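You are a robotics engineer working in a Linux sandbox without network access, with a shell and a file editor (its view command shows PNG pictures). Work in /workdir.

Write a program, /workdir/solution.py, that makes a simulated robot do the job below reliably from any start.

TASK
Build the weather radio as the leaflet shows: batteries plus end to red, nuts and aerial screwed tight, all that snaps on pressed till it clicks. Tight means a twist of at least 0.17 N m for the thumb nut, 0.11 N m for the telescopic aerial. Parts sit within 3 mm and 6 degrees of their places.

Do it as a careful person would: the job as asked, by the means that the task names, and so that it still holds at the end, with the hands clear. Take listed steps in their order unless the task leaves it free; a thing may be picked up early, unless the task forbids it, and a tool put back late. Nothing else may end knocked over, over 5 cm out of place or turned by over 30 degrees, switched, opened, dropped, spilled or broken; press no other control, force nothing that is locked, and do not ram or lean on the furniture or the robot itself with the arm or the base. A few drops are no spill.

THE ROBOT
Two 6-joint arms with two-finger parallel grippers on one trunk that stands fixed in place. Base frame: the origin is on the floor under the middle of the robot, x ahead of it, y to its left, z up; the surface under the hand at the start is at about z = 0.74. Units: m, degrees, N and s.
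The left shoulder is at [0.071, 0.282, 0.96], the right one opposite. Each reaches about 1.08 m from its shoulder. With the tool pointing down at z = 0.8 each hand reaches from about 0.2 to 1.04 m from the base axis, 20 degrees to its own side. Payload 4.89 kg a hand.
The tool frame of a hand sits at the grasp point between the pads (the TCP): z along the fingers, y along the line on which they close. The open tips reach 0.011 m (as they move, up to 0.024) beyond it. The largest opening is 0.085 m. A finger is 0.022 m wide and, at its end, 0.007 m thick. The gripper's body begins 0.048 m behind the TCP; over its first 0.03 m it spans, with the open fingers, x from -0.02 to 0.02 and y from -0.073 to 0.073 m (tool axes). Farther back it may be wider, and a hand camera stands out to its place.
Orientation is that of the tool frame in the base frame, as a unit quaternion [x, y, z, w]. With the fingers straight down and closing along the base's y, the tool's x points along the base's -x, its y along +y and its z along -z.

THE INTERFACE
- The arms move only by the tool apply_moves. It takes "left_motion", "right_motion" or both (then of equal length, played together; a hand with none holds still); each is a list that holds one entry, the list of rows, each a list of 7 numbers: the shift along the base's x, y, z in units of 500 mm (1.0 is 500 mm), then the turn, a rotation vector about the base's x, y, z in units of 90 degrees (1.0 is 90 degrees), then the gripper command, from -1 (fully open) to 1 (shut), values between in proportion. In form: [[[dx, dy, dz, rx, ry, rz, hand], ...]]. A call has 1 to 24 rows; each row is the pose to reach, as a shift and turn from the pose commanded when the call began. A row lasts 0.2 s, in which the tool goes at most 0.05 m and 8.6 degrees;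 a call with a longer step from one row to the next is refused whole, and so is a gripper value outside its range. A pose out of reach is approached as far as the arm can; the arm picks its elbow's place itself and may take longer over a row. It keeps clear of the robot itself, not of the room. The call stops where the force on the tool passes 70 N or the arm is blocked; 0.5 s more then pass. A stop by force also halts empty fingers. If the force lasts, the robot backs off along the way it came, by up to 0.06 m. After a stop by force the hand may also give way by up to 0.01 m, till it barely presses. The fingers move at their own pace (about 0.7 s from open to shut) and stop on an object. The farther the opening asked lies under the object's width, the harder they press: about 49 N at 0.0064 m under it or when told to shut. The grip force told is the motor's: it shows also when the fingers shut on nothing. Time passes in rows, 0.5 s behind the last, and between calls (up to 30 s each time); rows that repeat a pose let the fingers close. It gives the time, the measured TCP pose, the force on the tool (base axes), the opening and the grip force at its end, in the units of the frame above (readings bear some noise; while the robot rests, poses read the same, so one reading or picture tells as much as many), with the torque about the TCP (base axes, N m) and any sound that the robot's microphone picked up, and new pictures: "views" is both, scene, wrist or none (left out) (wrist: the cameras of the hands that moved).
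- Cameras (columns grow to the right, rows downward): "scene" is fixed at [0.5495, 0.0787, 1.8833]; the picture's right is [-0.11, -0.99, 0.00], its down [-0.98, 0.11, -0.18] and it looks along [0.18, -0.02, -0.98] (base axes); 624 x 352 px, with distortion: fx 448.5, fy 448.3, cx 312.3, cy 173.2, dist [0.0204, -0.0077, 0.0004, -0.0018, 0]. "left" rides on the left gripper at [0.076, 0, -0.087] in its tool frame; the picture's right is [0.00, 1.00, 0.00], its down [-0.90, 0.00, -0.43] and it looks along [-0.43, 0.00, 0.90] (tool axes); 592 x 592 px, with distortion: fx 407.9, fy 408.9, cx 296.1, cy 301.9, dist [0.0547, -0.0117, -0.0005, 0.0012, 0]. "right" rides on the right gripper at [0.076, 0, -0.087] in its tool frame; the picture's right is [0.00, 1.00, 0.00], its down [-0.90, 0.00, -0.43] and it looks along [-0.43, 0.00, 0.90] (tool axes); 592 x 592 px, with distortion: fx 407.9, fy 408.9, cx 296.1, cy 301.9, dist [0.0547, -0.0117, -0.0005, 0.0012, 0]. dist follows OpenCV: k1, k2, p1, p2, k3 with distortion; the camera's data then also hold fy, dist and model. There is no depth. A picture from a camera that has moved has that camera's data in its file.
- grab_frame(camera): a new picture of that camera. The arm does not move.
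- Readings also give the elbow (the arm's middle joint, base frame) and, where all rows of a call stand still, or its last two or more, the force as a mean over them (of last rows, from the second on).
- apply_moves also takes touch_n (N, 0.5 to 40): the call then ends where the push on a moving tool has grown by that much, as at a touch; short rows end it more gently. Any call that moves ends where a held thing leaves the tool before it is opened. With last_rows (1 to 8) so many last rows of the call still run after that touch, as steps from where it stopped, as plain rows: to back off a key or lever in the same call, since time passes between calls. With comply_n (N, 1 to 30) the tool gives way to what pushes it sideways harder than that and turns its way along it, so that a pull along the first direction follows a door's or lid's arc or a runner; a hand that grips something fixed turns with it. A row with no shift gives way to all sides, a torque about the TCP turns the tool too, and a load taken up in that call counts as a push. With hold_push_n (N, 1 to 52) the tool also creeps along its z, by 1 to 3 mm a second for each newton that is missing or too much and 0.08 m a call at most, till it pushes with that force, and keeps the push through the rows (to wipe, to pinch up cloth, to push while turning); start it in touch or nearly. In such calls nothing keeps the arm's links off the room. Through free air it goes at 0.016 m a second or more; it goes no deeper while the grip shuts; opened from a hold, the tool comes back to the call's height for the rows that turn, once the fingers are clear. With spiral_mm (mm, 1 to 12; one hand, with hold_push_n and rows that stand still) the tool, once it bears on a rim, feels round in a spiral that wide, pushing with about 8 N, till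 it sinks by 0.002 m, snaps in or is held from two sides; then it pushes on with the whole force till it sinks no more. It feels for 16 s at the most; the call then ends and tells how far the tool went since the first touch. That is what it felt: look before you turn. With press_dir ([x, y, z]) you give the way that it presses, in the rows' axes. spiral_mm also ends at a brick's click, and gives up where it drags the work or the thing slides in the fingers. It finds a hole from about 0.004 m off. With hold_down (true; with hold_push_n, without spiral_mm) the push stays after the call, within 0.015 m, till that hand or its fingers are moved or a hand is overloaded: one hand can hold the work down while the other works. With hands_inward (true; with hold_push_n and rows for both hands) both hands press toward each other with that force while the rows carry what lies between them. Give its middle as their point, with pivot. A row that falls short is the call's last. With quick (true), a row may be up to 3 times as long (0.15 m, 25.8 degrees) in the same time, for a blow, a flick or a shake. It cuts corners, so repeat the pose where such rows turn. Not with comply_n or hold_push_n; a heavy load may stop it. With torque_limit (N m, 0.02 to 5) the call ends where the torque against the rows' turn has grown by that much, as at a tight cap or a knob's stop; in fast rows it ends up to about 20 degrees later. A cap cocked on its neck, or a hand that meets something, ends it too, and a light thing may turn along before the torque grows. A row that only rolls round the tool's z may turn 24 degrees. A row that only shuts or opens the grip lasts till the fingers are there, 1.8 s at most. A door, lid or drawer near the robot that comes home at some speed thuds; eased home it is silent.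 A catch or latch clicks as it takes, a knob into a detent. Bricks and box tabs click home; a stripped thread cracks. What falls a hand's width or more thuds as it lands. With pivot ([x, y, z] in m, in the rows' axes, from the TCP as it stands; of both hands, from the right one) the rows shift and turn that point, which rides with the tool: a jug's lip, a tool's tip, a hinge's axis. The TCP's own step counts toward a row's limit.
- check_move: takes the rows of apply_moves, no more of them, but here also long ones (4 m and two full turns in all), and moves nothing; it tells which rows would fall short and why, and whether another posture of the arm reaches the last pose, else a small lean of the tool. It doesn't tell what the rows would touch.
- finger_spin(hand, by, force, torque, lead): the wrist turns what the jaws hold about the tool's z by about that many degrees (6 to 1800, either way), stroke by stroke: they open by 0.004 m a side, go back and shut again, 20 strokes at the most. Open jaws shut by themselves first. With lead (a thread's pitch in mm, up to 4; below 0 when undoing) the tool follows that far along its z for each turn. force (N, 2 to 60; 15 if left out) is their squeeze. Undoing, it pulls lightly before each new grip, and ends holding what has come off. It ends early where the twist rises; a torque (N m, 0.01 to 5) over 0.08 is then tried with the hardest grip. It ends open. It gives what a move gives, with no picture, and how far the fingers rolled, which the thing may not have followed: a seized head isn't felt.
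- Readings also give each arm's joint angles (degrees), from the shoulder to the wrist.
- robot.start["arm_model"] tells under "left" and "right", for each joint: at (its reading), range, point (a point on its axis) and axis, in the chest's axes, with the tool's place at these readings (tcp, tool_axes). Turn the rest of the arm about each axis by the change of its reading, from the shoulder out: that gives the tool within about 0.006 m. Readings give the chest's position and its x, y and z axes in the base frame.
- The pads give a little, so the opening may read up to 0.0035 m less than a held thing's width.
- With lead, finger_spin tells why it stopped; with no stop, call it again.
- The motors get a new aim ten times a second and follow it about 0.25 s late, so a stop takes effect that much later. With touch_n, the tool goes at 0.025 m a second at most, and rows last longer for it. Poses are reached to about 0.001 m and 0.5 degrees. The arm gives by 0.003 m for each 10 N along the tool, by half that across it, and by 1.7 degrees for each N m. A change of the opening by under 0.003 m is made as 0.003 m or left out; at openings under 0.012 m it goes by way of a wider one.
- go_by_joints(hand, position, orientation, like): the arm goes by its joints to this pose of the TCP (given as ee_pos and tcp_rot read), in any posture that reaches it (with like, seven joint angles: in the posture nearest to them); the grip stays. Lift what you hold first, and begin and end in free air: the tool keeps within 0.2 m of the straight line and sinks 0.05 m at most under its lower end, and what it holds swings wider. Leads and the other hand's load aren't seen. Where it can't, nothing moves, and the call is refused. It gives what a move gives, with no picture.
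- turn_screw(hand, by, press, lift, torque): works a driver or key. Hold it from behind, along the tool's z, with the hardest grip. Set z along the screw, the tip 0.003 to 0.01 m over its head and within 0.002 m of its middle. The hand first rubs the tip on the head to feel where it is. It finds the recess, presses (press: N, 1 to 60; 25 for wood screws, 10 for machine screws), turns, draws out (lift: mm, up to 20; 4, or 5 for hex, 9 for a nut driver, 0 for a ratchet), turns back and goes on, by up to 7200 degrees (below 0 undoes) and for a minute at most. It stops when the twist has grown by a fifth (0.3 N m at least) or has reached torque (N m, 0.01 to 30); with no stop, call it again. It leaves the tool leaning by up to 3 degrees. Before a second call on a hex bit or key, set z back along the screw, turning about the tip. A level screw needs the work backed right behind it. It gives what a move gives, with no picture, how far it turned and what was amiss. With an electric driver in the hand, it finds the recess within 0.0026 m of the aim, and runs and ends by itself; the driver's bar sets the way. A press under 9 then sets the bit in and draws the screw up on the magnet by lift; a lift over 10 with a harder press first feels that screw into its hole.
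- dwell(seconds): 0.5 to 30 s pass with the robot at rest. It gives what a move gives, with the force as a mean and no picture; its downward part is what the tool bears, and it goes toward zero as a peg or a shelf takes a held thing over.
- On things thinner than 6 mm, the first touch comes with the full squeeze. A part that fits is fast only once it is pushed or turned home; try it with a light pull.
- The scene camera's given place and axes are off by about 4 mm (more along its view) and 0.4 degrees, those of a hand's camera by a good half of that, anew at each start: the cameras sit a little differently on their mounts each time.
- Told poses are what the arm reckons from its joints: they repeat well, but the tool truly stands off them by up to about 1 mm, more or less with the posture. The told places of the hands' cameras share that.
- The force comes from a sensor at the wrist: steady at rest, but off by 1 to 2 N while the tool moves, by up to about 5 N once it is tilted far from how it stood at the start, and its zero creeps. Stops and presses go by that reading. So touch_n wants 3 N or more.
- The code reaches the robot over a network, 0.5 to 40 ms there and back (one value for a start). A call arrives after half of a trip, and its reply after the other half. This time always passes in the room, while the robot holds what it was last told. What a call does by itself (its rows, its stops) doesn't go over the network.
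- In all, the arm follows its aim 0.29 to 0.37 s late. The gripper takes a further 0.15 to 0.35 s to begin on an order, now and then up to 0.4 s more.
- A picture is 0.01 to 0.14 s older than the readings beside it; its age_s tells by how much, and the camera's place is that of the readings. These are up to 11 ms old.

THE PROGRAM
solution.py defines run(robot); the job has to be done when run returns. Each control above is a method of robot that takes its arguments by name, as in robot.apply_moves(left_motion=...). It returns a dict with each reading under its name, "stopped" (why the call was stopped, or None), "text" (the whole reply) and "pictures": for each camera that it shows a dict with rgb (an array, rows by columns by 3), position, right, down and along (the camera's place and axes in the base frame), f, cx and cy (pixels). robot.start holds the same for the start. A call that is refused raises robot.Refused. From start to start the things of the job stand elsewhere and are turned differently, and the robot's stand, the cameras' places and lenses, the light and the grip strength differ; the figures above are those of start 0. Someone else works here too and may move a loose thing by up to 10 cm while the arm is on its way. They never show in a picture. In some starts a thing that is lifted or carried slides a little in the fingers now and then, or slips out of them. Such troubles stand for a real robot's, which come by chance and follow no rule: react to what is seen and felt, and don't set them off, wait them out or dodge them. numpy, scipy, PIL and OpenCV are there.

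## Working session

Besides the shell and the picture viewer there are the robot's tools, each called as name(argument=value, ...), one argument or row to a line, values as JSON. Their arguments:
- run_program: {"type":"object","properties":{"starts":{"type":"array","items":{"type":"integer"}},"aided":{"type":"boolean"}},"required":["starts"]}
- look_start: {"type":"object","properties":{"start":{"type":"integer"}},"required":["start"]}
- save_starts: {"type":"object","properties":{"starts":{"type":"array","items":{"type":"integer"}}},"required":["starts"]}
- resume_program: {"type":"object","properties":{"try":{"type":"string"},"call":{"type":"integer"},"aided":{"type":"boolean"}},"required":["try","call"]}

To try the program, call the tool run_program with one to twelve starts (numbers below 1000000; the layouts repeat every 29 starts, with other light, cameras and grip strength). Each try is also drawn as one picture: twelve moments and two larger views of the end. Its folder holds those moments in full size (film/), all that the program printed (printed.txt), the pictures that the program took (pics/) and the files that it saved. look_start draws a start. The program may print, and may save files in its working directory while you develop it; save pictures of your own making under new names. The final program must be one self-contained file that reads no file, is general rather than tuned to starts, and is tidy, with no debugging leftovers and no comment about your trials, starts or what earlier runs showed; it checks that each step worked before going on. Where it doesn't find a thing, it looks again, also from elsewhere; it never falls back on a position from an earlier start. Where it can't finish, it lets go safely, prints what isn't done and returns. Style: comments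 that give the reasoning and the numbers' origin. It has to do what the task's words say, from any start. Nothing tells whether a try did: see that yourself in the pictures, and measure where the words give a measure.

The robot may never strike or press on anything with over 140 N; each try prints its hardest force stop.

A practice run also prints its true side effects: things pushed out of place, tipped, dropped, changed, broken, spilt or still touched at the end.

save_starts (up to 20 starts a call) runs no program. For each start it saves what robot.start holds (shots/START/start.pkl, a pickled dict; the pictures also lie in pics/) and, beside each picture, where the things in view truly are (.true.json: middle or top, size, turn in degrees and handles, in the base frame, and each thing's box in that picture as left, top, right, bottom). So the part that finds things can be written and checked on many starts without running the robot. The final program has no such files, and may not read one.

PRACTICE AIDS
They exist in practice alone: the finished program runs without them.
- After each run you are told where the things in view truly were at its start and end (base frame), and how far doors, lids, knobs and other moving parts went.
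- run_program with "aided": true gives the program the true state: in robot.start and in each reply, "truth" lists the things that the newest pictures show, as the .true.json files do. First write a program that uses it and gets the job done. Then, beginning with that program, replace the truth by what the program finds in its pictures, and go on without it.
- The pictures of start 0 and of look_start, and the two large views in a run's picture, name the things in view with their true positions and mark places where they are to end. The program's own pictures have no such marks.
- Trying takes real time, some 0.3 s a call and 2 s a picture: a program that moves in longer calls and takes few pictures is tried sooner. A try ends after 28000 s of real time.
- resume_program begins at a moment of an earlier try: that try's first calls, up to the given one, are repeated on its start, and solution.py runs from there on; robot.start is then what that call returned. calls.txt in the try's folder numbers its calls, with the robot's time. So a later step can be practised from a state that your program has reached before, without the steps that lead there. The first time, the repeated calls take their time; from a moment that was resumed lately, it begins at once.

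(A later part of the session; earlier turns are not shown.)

```bash
cd /workdir; cat src/a_head.py src/b_shape.py src/c_view.py
```

```text
"""Builds the weather radio of the leaflet with two arms and their hand cameras."""
import collections
import functools
import itertools
import re

import cv2
import numpy as np
from scipy import ndimage
from scipy.sparse import csgraph
from scipy.spatial.transform import Rotation

MM = 0.001
TABLE = 0.74                                  # height of the work top, from the robot's description
X, Y, Z = np.eye(3)


# ---------------------------------------------------------------------------------------------
# Poses: 4 x 4 matrices, metres
# ---------------------------------------------------------------------------------------------

def pose(at=(0, 0, 0), turn=None):
    T = np.eye(4)
    T[:3, 3] = at
    if turn is not None:
        T[:3, :3] = turn
    return T


def spin(axis, degrees):
    """A turn about an axis through the origin."""
    return pose(turn=Rotation.from_rotvec(np.radians(degrees) * np.asarray(axis, float)).as_matrix())


def inverse(T):
    return pose(-T[:3, :3].T @ T[:3, 3], T[:3, :3].T)


def carry(T, points):
    return np.asarray(points) @ T[:3, :3].T + T[:3, 3]


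def unit(v):
    return v / np.maximum(np.linalg.norm(v, axis=-1, keepdims=True), 1e-12)


def twisted(T, twist, about):
    """T shifted by twist[:3] and turned by the rotation vector twist[3:] about a point."""
    return pose(about + twist[:3], Rotation.from_rotvec(twist[3:]).as_matrix()) @ pose(-about) @ T


def turn_between(A, B):
    """The rotation vector, in base axes and degrees, that takes pose A to pose B."""
    return Rotation.from_matrix(B[:3, :3] @ A[:3, :3].T).as_rotvec(degrees=True)


def angle(a, b):
    return np.degrees(np.arccos(np.clip(unit(a) @ unit(b), -1, 1)))


def raised(T, height):
    return pose(height * Z) @ T


def backed(T, distance):
    """A tool pose drawn back along its fingers."""
    return T @ pose(-distance * Z)


def mm(*at):
    return pose(np.multiply(at, MM))


# ---------------------------------------------------------------------------------------------
# Shapes: unions of boxes and upright cylinders, given in mm
# ---------------------------------------------------------------------------------------------

# A tone is the log of brightness, of red over green and of yellow over blue, each relative to the work
# top beside it; that takes out the light and the camera's cast. Listed: the usual tone and its spread.
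TONE = np.float32([[1 / 3, 1 / 3, 1 / 3], [1, -1, 0], [0.5, 0.5, -1]])
COLOURS = {
    'top': (-0.03, 0.01, 0.01, 0.25, 0.06, 0.08), 'hole': (-0.7, 0, 0, 0.5, 0.3, 0.3),
    'black': (-1.05, -0.04, -0.12, 0.35, 0.12, 0.2), 'grey': (0.04, -0.05, -0.14, 0.15, 0.04, 0.06),
    'steel': (-0.12, -0.04, -0.11, 0.5, 0.07, 0.1), 'white': (0.25, -0.03, -0.1, 0.2, 0.05, 0.08),
    'cream': (0.18, -0.03, -0.06, 0.12, 0.04, 0.05), 'wood': (-0.12, 0.2, 0.42, 0.25, 0.07, 0.12),
    'orange': (-0.55, 0.68, 0.75, 0.45, 0.17, 0.27), 'red': (-0.9, 1.2, 0.7, 0.45, 0.28, 0.25),
    'yellow': (-0.35, 0.18, 1.05, 0.35, 0.12, 0.35), 'brass': (-0.5, 0.18, 0.95, 0.55, 0.12, 0.35),
    'copper': (-0.75, 0.55, 0.98, 0.5, 0.17, 0.35), 'green': (-0.9, -0.48, -0.05, 0.35, 0.22, 0.12),
    'teal': (-0.42, -0.62, -0.47, 0.35, 0.17, 0.14), 'blue': (-0.55, -0.34, -0.6, 0.35, 0.15, 0.2),
    'purple': (-0.45, 0.15, -0.48, 0.5, 0.15, 0.22), 'glass': (0.25, -0.04, -0.08, 0.14, 0.04, 0.06),
    'chrome': (-0.3, -0.03, -0.08, 0.7, 0.08, 0.12),
}
TINT = {name: i for i, name in enumerate(COLOURS)}
TONES, SPREADS = np.hsplit(np.float32(list(COLOURS.values())), 2)
PALETTE = np.exp(TONES @ np.linalg.inv(TONE).T)[:, None].repeat(2, 1)
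PALETTE[TINT['chrome']] *= [[0.65], [1.9]]    # a mirror may be dark or bright; other colours have one shade


def box(x, y, z0, z1, length, width, colour):
    return x, y, (z0 + z1) / 2, length / 2, width / 2, (z1 - z0) / 2, -1, TINT[colour]


def disc(x, y, z0, z1, radius, colour, bore=0):
    return x, y, (z0 + z1) / 2, radius, radius, (z1 - z0) / 2, bore, TINT[colour]


class Shape:
    def __init__(self, *solids, spacing=1.5):
        self.solids = table = np.array(solids, float)
        self.centre, self.half = table[:, :3] * MM, table[:, 3:6] * MM
        self.round, self.bore = table[:, 6] >= 0, np.maximum(table[:, 6], 0) * MM
        self.tint = table[:, 7].astype(int)
        self.low, self.high = (self.centre - self.half).min(0), (self.centre + self.half).max(0)
        self.middle, self.radius = (self.low + self.high) / 2, np.linalg.norm(self.high - self.low) / 2
        ring = np.array([(np.cos(a), np.sin(a), end) for a in np.arange(12) * np.pi / 6 for end in (-1, 1)])
        self.corners = self.centre[:, None] + self.half[:, None] * np.where(
            self.round[:, None, None], ring, np.sign(ring + 1e-9))
        self.spacing = spacing * MM
        self._sample_edges()

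    def joined(self, other, shift):
        """This shape and another one, shifted against it, as one."""
        return Shape(*self.solids, *(other.solids + np.r_[shift / MM, np.zeros(5)]), spacing=self.spacing / MM)

    def _steps(self, half):
        n = int(2 * half / self.spacing)
        return (np.arange(n) + 0.5) / max(n, 1) * 2 - 1

    def _sample_edges(self):
        """Edge samples as rows (solid, offset in half sizes, direction), and those on cylinder flanks."""
        rims, flanks = [], []
        for i, half in enumerate(self.half):
            if self.round[i]:
                for size in {1.0, self.bore[i] / half[0]} - {0.0}:
                    a = np.pi * self._steps(np.pi * half[0] * size)
                    rims += [(i, size * c, size * s, end, -s, c, 0)
                             for c, s in zip(np.cos(a), np.sin(a)) for end in (-1, 1)]
                flanks += [(i, side, t) for side in (-1, 1) for t in self._steps(half[2])]
            else:
                for k, a, b in itertools.product(range(3), (-1, 1), (-1, 1)):
                    rims += [(i, *np.roll((t, a, b), k), *np.eye(3)[k]) for t in self._steps(half[k])]
        self.rims, self.flanks = np.array(rims).reshape(-1, 7), np.array(flanks).reshape(-1, 3)

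    def edges(self, eye):
        """Points, directions and solids of all that can show as an edge from the eye (own frame)."""
        i, j = self.rims[:, 0].astype(int), self.flanks[:, 0].astype(int)
        towards = (eye - self.centre[j]) * (1, 1, 0)
        near = np.minimum(self.half[j, :1] / np.maximum(np.linalg.norm(towards, axis=1, keepdims=True), 1e-9), 1)
        towards = unit(towards)
        grazing = near * towards + np.sqrt(1 - near ** 2) * np.cross(Z, towards) * self.flanks[:, 1:2]
        grazing[:, 2] = self.flanks[:, 2]
        solid = np.r_[i, j]
        return (self.centre[solid] + self.half[solid] * np.r_[self.rims[:, 1:4], grazing],
                np.r_[self.rims[:, 4:], np.tile(Z, (len(j), 1))], solid)

    def cast(self, eye, rays):
        """For unit rays from the eye (own frame): distance to the first solid (inf if none), and which."""
        depth, first = np.full(len(rays), np.inf), np.zeros(len(rays), int)
        to_middle = self.middle - eye
        close = np.flatnonzero(to_middle @ to_middle - (rays @ to_middle) ** 2 < self.radius ** 2)
        if not len(close):
            return depth, first
        d = rays[close].astype(np.float32)
        d[d == 0] = 1e-9
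        o, half = (eye - self.centre).astype(np.float32), self.half.astype(np.float32)
        enter, leave = np.float32(0), np.float32(np.inf)
        for k in range(3):
            mid, span = -o[:, k] / d[:, k:k + 1], half[:, k] / np.abs(d[:, k:k + 1])
            enter, leave = np.maximum(enter, mid - span), np.minimum(leave, mid + span)
        c = self.round
        flat = (d[:, :2] ** 2).sum(1, keepdims=True)
        mid = -(d[:, :2] @ o[c, :2].T) / flat
        miss = (d[:, :1] * o[c, 1] - d[:, 1:2] * o[c, 0]) ** 2 / flat
        outer, inner = (np.sqrt(np.maximum(r ** 2 - miss, 0) / flat) for r in (half[c, 0], self.bore[c]))
        t = np.maximum(enter[:, c], mid - outer)
        enter[:, c] = np.where(np.abs(t - mid) < inner, mid + inner, t)
        leave[:, c] = np.minimum(leave[:, c], mid + outer)
        enter[enter >= leave] = np.inf
        depth[close], first[close] = enter.min(1), enter.argmin(1)
        return depth, first

    def block(self):
        """Points that fill the box around the shape, at most 2 cm apart."""
        sides = [np.linspace(low, high, int((high - low) / 0.02) + 2) for low, high in zip(self.low, self.high)]
        return np.array(list(itertools.product(*sides)))

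    def wire(self):
        """Up to 300 points along its edges."""
        rims = self.rims[::len(self.rims) // 300 + 1]
        return self.centre[rims[:, 0].astype(int)] + self.half[rims[:, 0].astype(int)] * rims[:, 1:4]

    def distance(self, points):
        """Distance of points (own frame) from the shape; negative inside."""
        q = np.abs(points[:, None] - self.centre)
        across = np.hypot(q[:, self.round, 0], q[:, self.round, 1])
        q -= self.half
        ring = self.bore[self.round] > 0
        q[:, self.round, 0] = np.maximum(across - self.half[self.round, 0],
                                         np.where(ring, self.bore[self.round] - across, -1))
        q[:, self.round, 1] = -1
        return (np.linalg.norm(np.maximum(q, 0), axis=2) + np.minimum(q.max(2), 0)).min(1)


# ---------------------------------------------------------------------------------------------
# Pictures, and fitting shapes to their edges
# ---------------------------------------------------------------------------------------------

# Edges are sought in brightness and two colour differences. Brightness counts less, as shadows change it.
CONTRAST = np.array([[0.2, 0.2, 0.2], [1.0, -1.0, 0.0], [0.4, 0.4, -0.8]])


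def tones(rgb):
    return cv2.transform(cv2.log(rgb + 8), TONE)          # the 8 keeps the grain of dark pixels in bounds


class View:
    """An undistorted picture of a hand camera, with the camera's pose and its own fingers masked."""

    def __init__(self, picture, arm, bench):
        self.arm, self.bench = arm, bench
        self.K = np.array([[picture['f'], 0, picture['cx']], [0, picture['fy'], picture['cy']], [0, 0, 1]])
        rows, columns = picture['rgb'].shape[:2]
        u, v = cv2.initUndistortRectifyMap(self.K, np.asarray(picture['dist'], float), None, self.K,
                                           (columns, rows), cv2.CV_32F)
        rgb = cv2.remap(np.float32(picture['rgb']), u, v, cv2.INTER_LINEAR, borderMode=cv2.BORDER_REPLICATE)
        self.rgb = cv2.GaussianBlur(rgb, (0, 0), 0.7)
        axes = Rotation.from_matrix(np.c_[picture['right'], picture['down'], picture['along']])
        self.told = pose(picture['position'], axes.as_matrix())
        self.T = self.told @ arm.mount_error
        self.hidden = (u < 0) | (v < 0) | (u > columns - 1) | (v > rows - 1)
        fingers = np.uint8(self.painted([(finger_shape(arm.opening), arm.T)]) != TINT['top'])
        self.hidden |= cv2.dilate(fingers, np.ones((7, 7), np.uint8)) > 0

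    def painted(self, bodies):
        """A rough picture of the bodies on the top, as colour numbers; higher solids cover lower ones."""
        picture = np.full(self.rgb.shape[:2], TINT['top'], np.uint8)
        solids = [solid for shape, T in bodies for solid in zip(carry(T, shape.corners), shape.tint)]
        for corners, tint in sorted(solids, key=lambda solid: solid[0][:, 2].max()):
            outline = np.int32(np.round(np.clip(self.project(corners), -9999, 9999)))
            cv2.fillConvexPoly(picture, cv2.convexHull(outline), int(tint))
        return picture

    def patches(self):
        """The smooth patches as (mask of every second pixel, colour), the widest first. Shadows are soft and
        change the tone by some 0.005 a pixel, while the faintest rim of a thing makes 0.03."""
        soft = tones(cv2.GaussianBlur(self.rgb, (0, 0), 1))
        slope = sum((cv2.Sobel(soft, cv2.CV_32F, *way) ** 2).sum(2) for way in ((0, 1), (1, 0))) ** 0.5 / 8
        smooth = cv2.morphologyEx(np.uint8((slope < 0.015) & ~self.hidden), cv2.MORPH_OPEN, np.ones((5, 5), np.uint8))
        _, labels, stats, _ = cv2.connectedComponentsWithStats(smooth, connectivity=4)
        area = stats[1:, cv2.CC_STAT_AREA]
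        masks = [labels[::2, ::2] == 1 + i for i in np.argsort(-area)[:max(1, (area > 0.025 * labels.size).sum())]]
        return [(mask, np.median(self.rgb[::2, ::2][mask], 0)) for mask in masks if mask.any()]

    def plain(self):
        """Every second pixel that looks like the bare top: wide smooth patches of its hue, lit or shaded."""
        plain = np.zeros_like(self.hidden[::2, ::2])
        for rank, (mask, colour) in enumerate(self.patches):
            bright, red, yellow = TONE @ np.log((colour + 8) / (self.arm.top_colour + 8))
            plain |= mask & (-0.6 < bright < (0.08 if rank else 0.25) and abs(red) < 0.08 and abs(yellow) < 0.14)
        return plain

    def on_top(self):
        """Every second pixel that looks at the top rather than past its edges."""
        pixels = 2 * np.indices(self.plain.shape)[::-1].reshape(2, -1).T
        x, y, _ = self.on_level(pixels, TABLE).T
        return ((x > self.bench.low[0] + 0.005) & (y < self.bench.high[1] - 0.005)).reshape(self.plain.shape)

    @property
    def bare(self):
        return self.plain & self.on_top

    def tone(self):
        """The tone of every second pixel; the bare top close by tells the light best."""
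        tone = tones(self.rgb)[::2, ::2] - tones(self.arm.top_colour[None, None])
        bare = np.float32(self.bare[..., None])
        light = cv2.blur(cv2.blur(np.dstack([tone * bare, bare]), (35, 35)), (35, 35))
        return tone - light[..., :3] / (light[..., 3:] + 0.01)

    def likeness(self, tint):
        """How well every second pixel goes with a colour (or a picture of them), from 0 to 1."""
        off = (self.tone - TONES[tint]) / SPREADS[tint]
        return 1 / (1 + (np.einsum('ijk,ijk->ij', off, off) / 4) ** 2)

    def explained(self, bodies):
        """How far the bodies and the bare top account for every second pixel, from 0 to 1."""
        tint = self.painted(bodies)[::2, ::2]
        bare = cv2.dilate(np.uint8(self.bare), np.ones((5, 5), np.uint8)) > 0
        known = tint != TINT['top']
        return np.where(known | self.on_top, self.likeness(tint) * np.where(bare | known, 1, np.float32(0.15)), 0.8)

    def flattened(self, image, grid, z):
        """An image of every second pixel as it falls on a grid at a height; 0 where the view is hidden."""
        plane = self.K @ self.T[:3, :3].T @ np.c_[grid.cell * X, grid.cell * Y, np.r_[grid.origin, z] - self.eye]
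        return cv2.warpPerspective(np.float32(image * ~self.hidden[::2, ::2]), plane * [[1], [1], [2]], grid.size,
                                   flags=cv2.INTER_LINEAR | cv2.WARP_INVERSE_MAP)

    @property
    def eye(self):
        return self.T[:3, 3]

    def project(self, points):
        p = (np.asarray(points) - self.eye) @ self.T[:3, :3] @ self.K.T
        return p[..., :2] / np.maximum(p[..., 2:], 1e-3)

    def rays(self, pixels):
        return unit(np.c_[pixels, np.ones(len(pixels))] @ np.linalg.inv(self.K).T @ self.T[:3, :3].T)

    def on_level(self, pixels, z):
        rays = self.rays(np.reshape(pixels, (-1, 2)))
        return self.eye + rays * (z - self.eye[2]) / np.minimum(rays[:, 2:], -1e-3)

    def shows(self, pixels):
        rows, columns = self.hidden.shape
        u, v = np.moveaxis(np.round(np.clip(pixels, -1, 9999)).astype(int), -1, 0)
        inside = (u > 3) & (v > 3) & (u < columns - 4) & (v < rows - 4)
        return inside & ~self.hidden[v * inside, u * inside]

    def sample(self, pixels):
        grid = np.float32(pixels).reshape(len(pixels), -1, 2)
        rgb = cv2.remap(self.rgb, grid, None, cv2.INTER_LINEAR, borderMode=cv2.BORDER_REPLICATE)
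        return rgb.reshape(*pixels.shape[:-1], 3) / self.arm.top_colour


def cast(bodies, eye, rays):
    """What rays meet first among bodies, (shape, pose) each: distance, body (-1: none) and colour."""
    depth, body = np.full(len(rays), np.inf), np.full(len(rays), -1)
    tint = np.full(len(rays), TINT['top'])
    for i, (shape, T) in enumerate(bodies):
        d, solid = shape.cast(carry(inverse(T), eye), rays @ T[:3, :3])
        nearer = d < depth
        depth[nearer], body[nearer], tint[nearer] = d[nearer], i, shape.tint[solid[nearer]]
    return depth, body, tint


class Outline:
    """The edges of a shape that a view should show: those with another colour on either side."""

    def __init__(self, view, shape, T, others=(), most=500):
        self.view = view
        points, along, solid = shape.edges(carry(inverse(T), view.eye))
        bodies = [(shape, T), *others]
        index = np.flatnonzero(view.shows(view.project(carry(T, points))))
        index = index[::len(index) // (8 * most) + 1]
        offset = carry(T, points[index]) - view.eye
        index = index[cast(bodies, view.eye, unit(offset))[0] > np.linalg.norm(offset, axis=1) - 0.4 * MM]
        pixel = view.project(carry(T, points[index]))
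        normal = unit(view.project(carry(T, points[index] + 1e-4 * along[index])) - pixel)[:, ::-1] * (1, -1)
        ahead, behind = (cast(bodies, view.eye, view.rays(pixel + side * normal))[2] for side in (1.2, -1.2))
        own = shape.tint[solid[index]]
        keep = np.flatnonzero((ahead != behind) & ((ahead == own) | (behind == own)))
        keep = keep[np.linspace(0, len(keep) - 1, min(len(keep), most)).astype(int)]
        self.index, self.points, self.normal = index[keep], points[index[keep]], normal[keep]
        self.steps = (PALETTE[ahead[keep]] - PALETTE[behind[keep]]) @ CONTRAST.T

    def match(self, T, reach):
        """Seeks each edge up to reach pixels aside: offsets in pixels and weights (0: not found)."""
        if not len(self.points):
            return np.zeros(0), np.zeros(0)
        s = np.arange(-reach - 2.0, reach + 3)
        line = self.view.project(carry(T, self.points))[:, None] + s[:, None] * self.normal[:, None]
        colour = self.view.sample(line) @ CONTRAST.T
        change = colour[:, 2:] - colour[:, :-2]
        n, rises = np.arange(len(line)), unit(self.steps) @ change.transpose(0, 2, 1)
        shade = rises.max(2).argmax(1)
        rise, step = rises[n, shade], self.steps[n, shade]
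        # A change of another hue than expected is some other edge, and a nearer edge is the likelier one.
        likeness = np.maximum(rise, 0) / (np.linalg.norm(change, axis=2) + 1e-6)
        peak = (rise[:, 1:-1] >= rise[:, :-2]) & (rise[:, 1:-1] >= rise[:, 2:])
        merit = (rise * likeness ** 2)[:, 1:-1] * peak * (1 - 0.5 * (s[2:-2] / reach) ** 2)
        k = merit.argmax(1)
        a, b, c = rise[n, k], rise[n, k + 1], rise[n, k + 2]
        offset = s[k + 2] + np.clip(0.5 * (a - c) / np.minimum(a - 2 * b + c, -1e-6), -0.5, 0.5)
        # A blurred edge makes about a third of its step within the 2 pixels compared.
        strength = merit[n, k] / (0.25 * np.linalg.norm(step, axis=1))
        weight = np.clip(strength, 0, 1) * np.clip(merit[n, k] / 0.05, 0, 1)
        return offset, weight * (strength > 0.25) * self.view.shows(line[:, [0, -1]]).all(1)

    def slopes(self, T, about):
        """How far each edge moves along its normal, in pixels, per twist of the shape about a point."""
        view, points = self.view, carry(T, self.points)
        depth = (points - view.eye) @ view.T[:3, 2]
        n = self.normal * np.diag(view.K)[:2]
        across = -(self.normal * (view.project(points) - view.K[:2, 2])).sum(1)
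        g = np.c_[n, across] / depth[:, None] @ view.T[:3, :3].T
        return np.c_[g, np.cross(points - about, g)]


def robust(offset, weight, reach):
    """Cauchy weights whose scale shrinks with the search."""
    return weight / (1 + (offset / max(0.7, reach / 3)) ** 2)


def fit(views, shape, T, leeway, others=(), reaches=(12, 8, 5, 3, 3), most=500, axes=np.eye(3)):
    """Moves a shape till its edges lie on those of the views. leeway: how far it is expected to be off,
    as a shift (m) and a turn (rad) along the axes. Returns the pose and the share of edges found, which is
    NaN if there are hardly any in view."""
    axes = np.kron(np.eye(2), axes)
    stiffness = axes / np.square(leeway) @ axes.T
    moved, share = np.zeros(6), 0.0
    for reach in reaches:
        outlines = [Outline(view, shape, T, others, most) for view in views]
        if sum(len(o.points) for o in outlines) < 12:
            return T, np.nan
        for _ in range(2):
            about = carry(T, shape.middle)
            offset, weight = map(np.concatenate, zip(*(o.match(T, reach) for o in outlines)))
            J = np.vstack([o.slopes(T, about) for o in outlines])
            w = robust(offset, weight, reach) / 10          # neighbouring samples err alike, some ten in a row
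            twist = np.linalg.solve(J.T @ (J * w[:, None]) + stiffness, J.T @ (w * offset) - stiffness @ moved)
            T, moved = twisted(T, twist, about), moved + twist
            share = np.mean((weight > 0) * np.exp(-0.5 * ((offset - J @ twist) / 1.5) ** 2))
    return T, share


def calibrate(views, arms, shape, T):
    """Finds how the hand cameras truly sit, from views of one shape that stands on the top. Returns its pose.
    The mounts are told to within some 3 mm and 0.3 degrees, which keeps the solution in bounds."""
    stiffness = 1 / np.square([0.02, 0.02, 1e-5, 1e-5, 1e-5, 0.1] + ([0.003] * 3 + [0.005] * 3) * len(arms))
    moved = np.zeros(len(stiffness))
    for reach in (10, 7, 5, 3, 3):
        normal, pull = np.diag(stiffness), -stiffness * moved
        for view in views:
            outline = Outline(view, shape, T, most=800)
            offset, weight = outline.match(T, reach)
            J, first = np.zeros((len(offset), len(moved))), 6 + 6 * arms.index(view.arm)
            J[:, :6] = outline.slopes(T, T[:3, 3])
            J[:, first:first + 6] = -outline.slopes(T, view.eye) @ np.kron(np.eye(2), view.T[:3, :3])
            w = robust(offset, weight, reach) / 10
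            normal, pull = normal + J.T @ (J * w[:, None]), pull + J.T @ (w * offset)
        step = np.linalg.solve(normal, pull)
        moved += step
        T = twisted(T, step[:6], T[:3, 3])
        for arm, twist in zip(arms, step[6:].reshape(-1, 6)):
            arm.mount_error = arm.mount_error @ twisted(np.eye(4), twist, np.zeros(3))
        for view in views:
            view.T = view.told @ view.arm.mount_error
    return T
```

```bash
cd /workdir; cat src/d_parts.py src/e_arm.py
```

```text
# ---------------------------------------------------------------------------------------------
# The kit, as measured on close-up pictures. The chassis' x points to its battery bay.
# ---------------------------------------------------------------------------------------------

NUT_STUDS, AERIAL_STUD, LAMP = [(-122, -11), (45, -13)], (-122, 62), (45, -58)
SHAFTS, DYNAMO_AT, CELL_ROWS = [(-95, -46), (-52, -46), (-2, -46)], (20, 36), (-43.2, 0, 43.2)

CHASSIS = Shape(
    box(0, 0, 0, 2, 200, 100, 'black'), box(0, 0, 2, 6, 279, 159, 'orange'), box(64, 0, 6, 41.3, 4, 154, 'orange'),
    *[box(0, s * 78.5, 2, 41.3, 280, 3, 'orange') for s in (-1, 1)],
    *[box(s * 138.5, 0, 2, 41.3, 3, 160, 'orange') for s in (-1, 1)],
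    disc(-90, 25, 6, 20, 20, 'black', 16), disc(*LAMP, 6, 42, 9, 'black', 5),
    *[disc(*at, 6, 42, 7, 'black') for at in NUT_STUDS + [AERIAL_STUD]],
    *[disc(*at, 42, 57, 3, 'steel') for at in NUT_STUDS + [AERIAL_STUD]],
    *[disc(x, -46, 6, 18, 8, 'black') for x in (-74, -28)], *[disc(x, -46, 18, 27, 2, 'steel') for x in (-74, -28)],
    *[box(x, -46, 6, 18, 6, 36, 'black') for x in (-106, 10)],
    *[box(20, 36 + s * 22.75, 6, 12, 49, 3.5, 'black') for s in (-1, 1)],
    *[box(20 + s * 22.75, 36, 6, 12, 3.5, 49, 'black') for s in (-1, 1)],
    *[box(-34.3, y, 6, 21.5, 17, 6, 'black') for y in (8, 60)],
    *[box(-34.3 + s * 7.1, y, 21.5, 30, 2.5, 6, 'black') for y in (8, 60) for s in (-1, 1)],
    *[box(-34.3, y, 6, 29, 9.5, 2.5, 'black') for y in (-1.5, 69.7)],
    *[solid for y in CELL_ROWS for solid in (
        box(102, y, 6, 13.7, 40, 32, 'black'), box(130, y, 6, 34.4, 4, 17.5, 'red'),
        box(73.7, y, 6, 34.4, 4, 17.5, 'black'),
        *[box(102 + a * 17, y + b * 15, 13.7, 25.5, 5.5, 2.5, 'black') for a in (-1, 1) for b in (-1, 1)])],
    spacing=2)
PANEL = Shape(
    box(-38.5, 0, 0, 4, 203, 160, 'cream'), box(-38, 22, 17.5, 28, 11.7, 76.5, 'black'),
    *[box(-38, y, 4, 17.5, 10.3, 9.5, 'black') for y in (-11.5, 55.5)],
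    disc(*LAMP, 4, 9.5, 11.5, 'black', 8.5), disc(*LAMP, 4, 4.1, 8.5, 'hole'),
    *[disc(*at, 4, 4.1, 3.4, 'hole') for at in NUT_STUDS], disc(*AERIAL_STUD, 4, 4.1, 4.3, 'hole'),
    *[disc(*at, 4, 4.1, 5.1, 'hole') for at in SHAFTS + [DYNAMO_AT]],
    disc(-90, 25, 4, 4.1, 26, 'hole'), spacing=2)
BOARD = Shape(
    box(0, 0, 0, 4, 128, 42, 'green'), box(46, 0, 4, 21, 28, 28, 'steel'), box(-25, -14.5, 4, 6, 18, 7, 'black'),
    *[box(x, 0, 4, 21, 18, 18, 'steel') for x in (-47, -4)], *[disc(x, 0, 21, 41, 2.8, 'brass') for x in (-47, -4, 46)],
    *[disc(x, y, 4, 13.7, 3.3, colour)
      for x, y, colour in ((-30, 14, 'blue'), (-20, 14, 'blue'), (25, 14, 'copper'), (16, -14, 'black'))])
SPEAKER = Shape(disc(0, 0, 0, 15, 15, 'black'), disc(0, 0, 15, 22, 19, 'steel'), disc(0, 0, 22, 32.6, 27, 'steel'),
                disc(0, 0, 32.6, 32.8, 24.3, 'black'))
DYNAMO = Shape(box(0, 0, 0, 19.5, 39.8, 39.8, 'blue'), disc(0, 0, 19.5, 30.5, 17, 'steel'), disc(0, 0, 30.5, 53, 2.8, 'steel'))
ROD = Shape(disc(0, 0, -32.8, 32.8, 5, 'black'), disc(0, 0, -15.3, 15.3, 7.7, 'copper'))
BATTERY = Shape(disc(0, 0, -25, -24, 12.5, 'chrome'), disc(0, 0, -24, 11.6, 12.8, 'purple'),
                disc(0, 0, 11.6, 22.2, 12.8, 'white'), disc(0, 0, 22.2, 22.6, 10, 'chrome'),
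                disc(0, 0, 22.6, 25, 2.8, 'chrome'))
LID = Shape(box(0, 0, 5, 9, 75, 160, 'orange'), box(0, 0, 9, 24, 10, 50, 'orange'),
            *[box(s * 33, 0, 0, 5, 3, 150, 'orange') for s in (-1, 1)])
NUT = Shape(disc(0, 0, 0, 9, 11.5, 'brass'), disc(0, 0, 9, 15.7, 12.4, 'brass'))
SMALL_KNOB = Shape(disc(0, 0, 0, 9, 10.4, 'black'), disc(0, 0, 9, 16.8, 10.9, 'black'))
TUNING_KNOB = Shape(disc(0, 0, 0, 9, 16.1, 'teal'), disc(0, 0, 9, 16.8, 16.9, 'teal'))
CRANK = Shape(disc(0, 0, 0, 15.7, 10.9, 'black'), disc(0, 0, 15.7, 17, 9.6, 'black'),
              box(17.7, 0, 0, 5.5, 29.5, 11.5, 'black'), disc(27.5, 0, 5.5, 26.4, 5.8, 'yellow'))
BULB = Shape(disc(0, 0, 0, 12, 4.6, 'steel'), disc(0, 0, 12, 29.3, 6.8, 'glass'), disc(0, 0, 29.3, 32.7, 4.2, 'glass'), spacing=1)
CAP = Shape(disc(0, 0, 0, 22.5, 14.8, 'red'), disc(0, 0, 22.5, 26, 11, 'red'))
AERIAL = Shape(disc(0, 0, 0, 30, 8.8, 'black'), disc(0, 0, 30, 112, 3.5, 'top'), disc(0, 0, 112, 126.5, 2.6, 'top'),
               disc(0, 0, 126.5, 133.5, 4.3, 'steel'))

STAND = Shape(box(0, 0, 0, 8, 150, 50, 'wood'), disc(19, 0, 8, 20, 9, 'wood', 5.5), disc(19, 0, 8, 8.1, 5.5, 'hole'),
              *[box(x, 0, 8, 24, 6, 20, 'wood') for x in (-65, -13)], spacing=2)
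TRAY = Shape(box(0, 0, 0, 4, 152, 75, 'grey'),
             *[box(s * x, 0, 4, 8, 3, 40, 'grey') for x in (10, 41.5, 61.5) for s in (-1, 1)], spacing=2)

# ---------------------------------------------------------------------------------------------
# The arms
# ---------------------------------------------------------------------------------------------

# Link lengths and offsets, read off robot.start["arm_model"].
UPPER_ARM, FOREARM, WRIST_ASIDE, WRIST_AHEAD, WRIST_TO_TCP = 0.425, 0.392, 0.134, 0.1, 0.242
FULL_OPENING = 0.085
FINGERS_DOWN = spin(Y, 180)
HOVER, LOOK = 0.045, 0.08                     # a part waits so high over its seat; a hand looks from so far back


def tool_turn(heading=0.0, lean=0.0, roll=0.0):
    """Fingers down, swung by lean towards the heading, and rolled about their own axis (degrees)."""
    return spin(Z, heading) @ spin(Y, -lean) @ FINGERS_DOWN @ spin(Z, roll)


def tip_reach(opening):
    """How far the tips lie beyond the TCP: they swing on 57 mm links, from 11 mm open to 24 mm shut."""
    return np.sqrt(0.0572 ** 2 - (opening / 2 - 0.0049) ** 2) - 0.0325


@functools.lru_cache(maxsize=256)
def hand_spheres(opening):
    """The hand as rows (x, y, z, radius) in the tool frame, from its pictures by the other hand."""
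    y, tip = opening / 2 / MM, tip_reach(opening) / MM
    finger = [(x, y + 3.5, tip - up, 3.5) for x in (-7.5, -2.5, 2.5, 7.5) for up in np.arange(3.5, 38, 5)]
    finger += [(x, y + 7, tip - up, 6) for x in (-2.5, 2.5) for up in (11, 17, 23, 29, 35)]
    finger += [(x, y + out, tip - up, 10) for x in (-6, 6) for out, up in ((9, 47), (24, 52))]
    finger += [(x, (y + 24) * (1 - s) + (52 + y / 3) * s, (tip - 52) * (1 - s) - (70 + y / 3) * s, 13)
               for x in (-8, 8) for s in (0.33, 0.66, 1)]
    body = [(0, side, -70, 22) for side in (-22, 0, 22)] + [(0, 0, -up, 43) for up in (125, 165, 205)]
    body += [(80, 0, -103, 26), (52, 0, -118, 12), (-42, 0, -97, 22), (-42, 0, -114, 22)]    # camera, plug
    return np.array(finger + [(x, -y, z, r) for x, y, z, r in finger] + body) * MM


def finger_shape(opening):
    """What of its own hand a camera sees, in the tool frame."""
    y, tip = opening / 2 / MM, tip_reach(opening) / MM
    return Shape(box(0, 0, -100, -49, 32, 80, 'black'), *[solid for s in (-1, 1) for solid in (
        box(0, s * (y + 3.5), tip - 38, tip, 22, 7, 'black'),
        box(0, s * (y + 7), tip - 40, tip - 5, 15, 12, 'black'),
        box(0, s * (y + 16), tip - 58, tip - 37, 30, 34, 'black'),
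        box(0, s * (y / 2 + 34), -90, tip - 50, 40, 56, 'black'))], spacing=200)


class Mishap(Exception):
    """A step didn't go as planned; look again and try anew."""


class Arm:
    def __init__(self, robot, side, sounds):
        self.robot, self.side, self.sounds, self.out = robot, side, sounds, 1 if side == 'left' else -1
        self.base = np.add(robot.start['chest position'], robot.start['arm_model'][side]['point'][0])
        self.mount_error = np.eye(4)
        self.top_colour = None
        self.asked = FULL_OPENING
        self.load = self.hold = self.in_hand = None             # what it holds, how it took that, its pose in the tool frame
        self.first_sight = None                                 # how the load looked before it could slide
        self.home = pose((0.45, 0.45 * self.out, 1.05)) @ FINGERS_DOWN         # in front of the top, out of the way
        self.read(robot.start)

    def call(self, control, **arguments):
        try:
            reply = getattr(self.robot, control)(**arguments)
        except self.robot.Refused as refusal:
            raise Mishap(f'the robot refused a move ({refusal})') from None
        self.read(reply)
        return reply

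    def read(self, reply):
        side = self.side
        self.T = pose(reply[side + '_ee_pos'], Rotation.from_quat(reply[side + '_tcp_rot']).as_matrix())
        self.force, self.opening = np.array(reply[side + '_force']), reply[side + '_grip_width']
        self.stopped, self.pictures = reply['stopped'] or '', reply.get('pictures')
        self.sounds += [word for line in reply['text'].splitlines() if line.startswith('heard')
                        for word in re.findall('snap|pop', line)]
        if load := self.load:
            load.T = self.T @ self.in_hand
            if 'left the tool' in self.stopped or self.opening < self.hold.grip.width / 2:
                self.load, load.lost, load.fallen = None, True, True
                raise Mishap(f'the {load.kind.name} slipped out of the fingers')

    def solve(self, T):
        """Joint angles (rad) for tool poses with the elbow up, and the reach to spare (< 0: can't)."""
        x, y, z = T[..., :3, 0], T[..., :3, 1], T[..., :3, 2]
        wrist = T[..., :3, 3] - WRIST_TO_TCP * z - self.base
        heading = np.arctan2(wrist[..., 1], wrist[..., 0]) + self.out * np.arcsin(
            np.minimum(WRIST_ASIDE / np.hypot(wrist[..., 0], wrist[..., 1]), 1))
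        ahead = np.stack([np.cos(heading), np.sin(heading), 0 * heading], -1)
        hinge = np.cross(Z, ahead)
        link = unit(np.cross(z, hinge))
        u, v = ((wrist - WRIST_AHEAD * link) * ahead).sum(-1), (wrist - WRIST_AHEAD * link)[..., 2]
        elbow = np.arccos(np.clip((u * u + v * v - UPPER_ARM ** 2 - FOREARM ** 2) / (2 * UPPER_ARM * FOREARM), -1, 1))
        shoulder = np.arctan2(u, v) - np.arctan2(FOREARM * np.sin(elbow), UPPER_ARM + FOREARM * np.cos(elbow))
        pitch = np.arctan2(link[..., 2], (link * ahead).sum(-1))
        aside = np.arcsin(np.clip((z * hinge).sum(-1), -1, 1))
        roll = np.arctan2(-(y * link).sum(-1), -(x * link).sum(-1))
        # The roll joint ends at 175 degrees, and the wrist is singular when the tool points along the hinges.
        allowed = (np.abs(roll) < np.radians(170)) & (np.abs(aside) < np.radians(65)) & (np.abs(pitch) < 1.6)
        spare = np.where(allowed, UPPER_ARM + FOREARM - np.hypot(u, v), -1.0)
        return np.stack([heading, shoulder, elbow, pitch, aside, roll], -1), spare

    def reaches(self, T, spare=0.003):
        return self.solve(T)[1] > spare

    def posture(self, joints):
        """The tool's pose at these joint angles, and the forearm and wrist as spheres."""
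        heading, shoulder, elbow, pitch, aside, roll = joints
        ahead = np.array([np.cos(heading), np.sin(heading), 0])
        hinge = np.array([-ahead[1], ahead[0], 0])
        along = np.sin(shoulder + elbow) * ahead + np.cos(shoulder + elbow) * Z
        end = self.base + UPPER_ARM * (np.sin(shoulder) * ahead + np.cos(shoulder) * Z) + FOREARM * along
        bend = end - self.out * WRIST_ASIDE * hinge
        link, down = np.cos(pitch) * ahead + np.sin(pitch) * Z, np.sin(pitch) * ahead - np.cos(pitch) * Z
        z = np.sin(aside) * hinge + np.cos(aside) * down
        across = np.cos(aside) * hinge - np.sin(aside) * down
        x, y = -np.cos(roll) * link - np.sin(roll) * across, np.cos(roll) * across - np.sin(roll) * link
        wrist = bend + WRIST_AHEAD * link
        centres = [end - s * along for s in (0, 0.08, 0.16, 0.24)] + [(end + bend) / 2, bend, bend - 0.03 * link, wrist]
        return pose(wrist + WRIST_TO_TCP * z, np.c_[x, y, z]), np.c_[centres, np.full(len(centres), 0.062)]

    def spheres(self, T, opening):
        hand = hand_spheres(opening)
        return np.r_[np.c_[carry(T, hand[:, :3]), hand[:, 3]], self.posture(self.solve(T)[0])[1]]

    def sweep(self, A, B):
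        """Tool poses on the straight way in joint space from A to B, within the limits of a row."""
        a, b = self.solve(A)[0], self.solve(B)[0]
        rows = max(1, int(np.abs(b - a).max() / 0.3))
        while True:
            way = [self.posture(a + (b - a) * s)[0] for s in np.linspace(0, 1, rows + 1)]
            over = max(max(np.linalg.norm(Q[:3, 3] - P[:3, 3]) / 0.045, np.linalg.norm(turn_between(P, Q)) / 8)
                       for P, Q in zip(way, way[1:]))
            if over <= 1:
                return way[1:-1] + [B]
            rows = int(rows * over) + 1

    @staticmethod
    def line(A, B, step=0.04):
        """Tool poses on the straight line from A to B."""
        shift, turn = B[:3, 3] - A[:3, 3], turn_between(A, B)
        rows = int(max(np.linalg.norm(shift) / step, np.linalg.norm(turn) / 8)) + 1
        return [twisted(A, np.r_[shift, np.radians(turn)] * k / rows, A[:3, 3]) for k in range(1, rows + 1)]

    def follow(self, way, **options):
        """Runs through the poses, 24 rows a call; True unless it was stopped."""
        grip = float(np.clip(1 - 2 * self.asked / FULL_OPENING, -1, 1))
        for first in range(0, len(way), 24):
            rows = [[*map(float, (T[:3, 3] - self.T[:3, 3]) / 0.5), *map(float, turn_between(self.T, T) / 90), grip]
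                    for T in way[first:first + 24]]
            self.call('apply_moves', **{self.side + '_motion': [rows]}, **options)
            if self.stopped:
                return False
        return True

    def move(self, T, step=0.04, **options):
        return self.follow(self.line(self.T, T, step), **options)

    def set_fingers(self, opening):
        self.asked = min(opening, FULL_OPENING)
        self.follow([self.T])

    def push(self, force, **options):
        """Bears straight down with a force for a good second."""
        self.follow([self.T] * 6, hold_push_n=force, press_dir=[0, 0, -1], **options)

    def ease(self, rest):
        """Takes back a push that has been added to the force at rest; the arm gives some 2200 N/m."""
        for _ in range(4):
            if self.force[2] - rest[2] < 2:
                break
            self.move(raised(self.T, (self.force[2] - rest[2]) / 2200))

    def let_go(self, opening):
        self.load = None
        self.set_fingers(opening)
        self.move(backed(self.T, LOOK), 0.016)

    def feel(self, T):
        """Goes slowly towards a pose till something is touched; True if it was."""
        return not self.move(T, 0.003, touch_n=4)

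    def twirl(self, degrees, torque):
        """Screws what is between the fingers onto its stud, of 1 mm pitch. Returns how far the fingers rolled."""
        reply = self.call('finger_spin', hand=self.side, by=degrees, force=15, torque=torque, lead=1.0)
        self.asked = self.opening
        return abs(reply['fingers rolled'])
```

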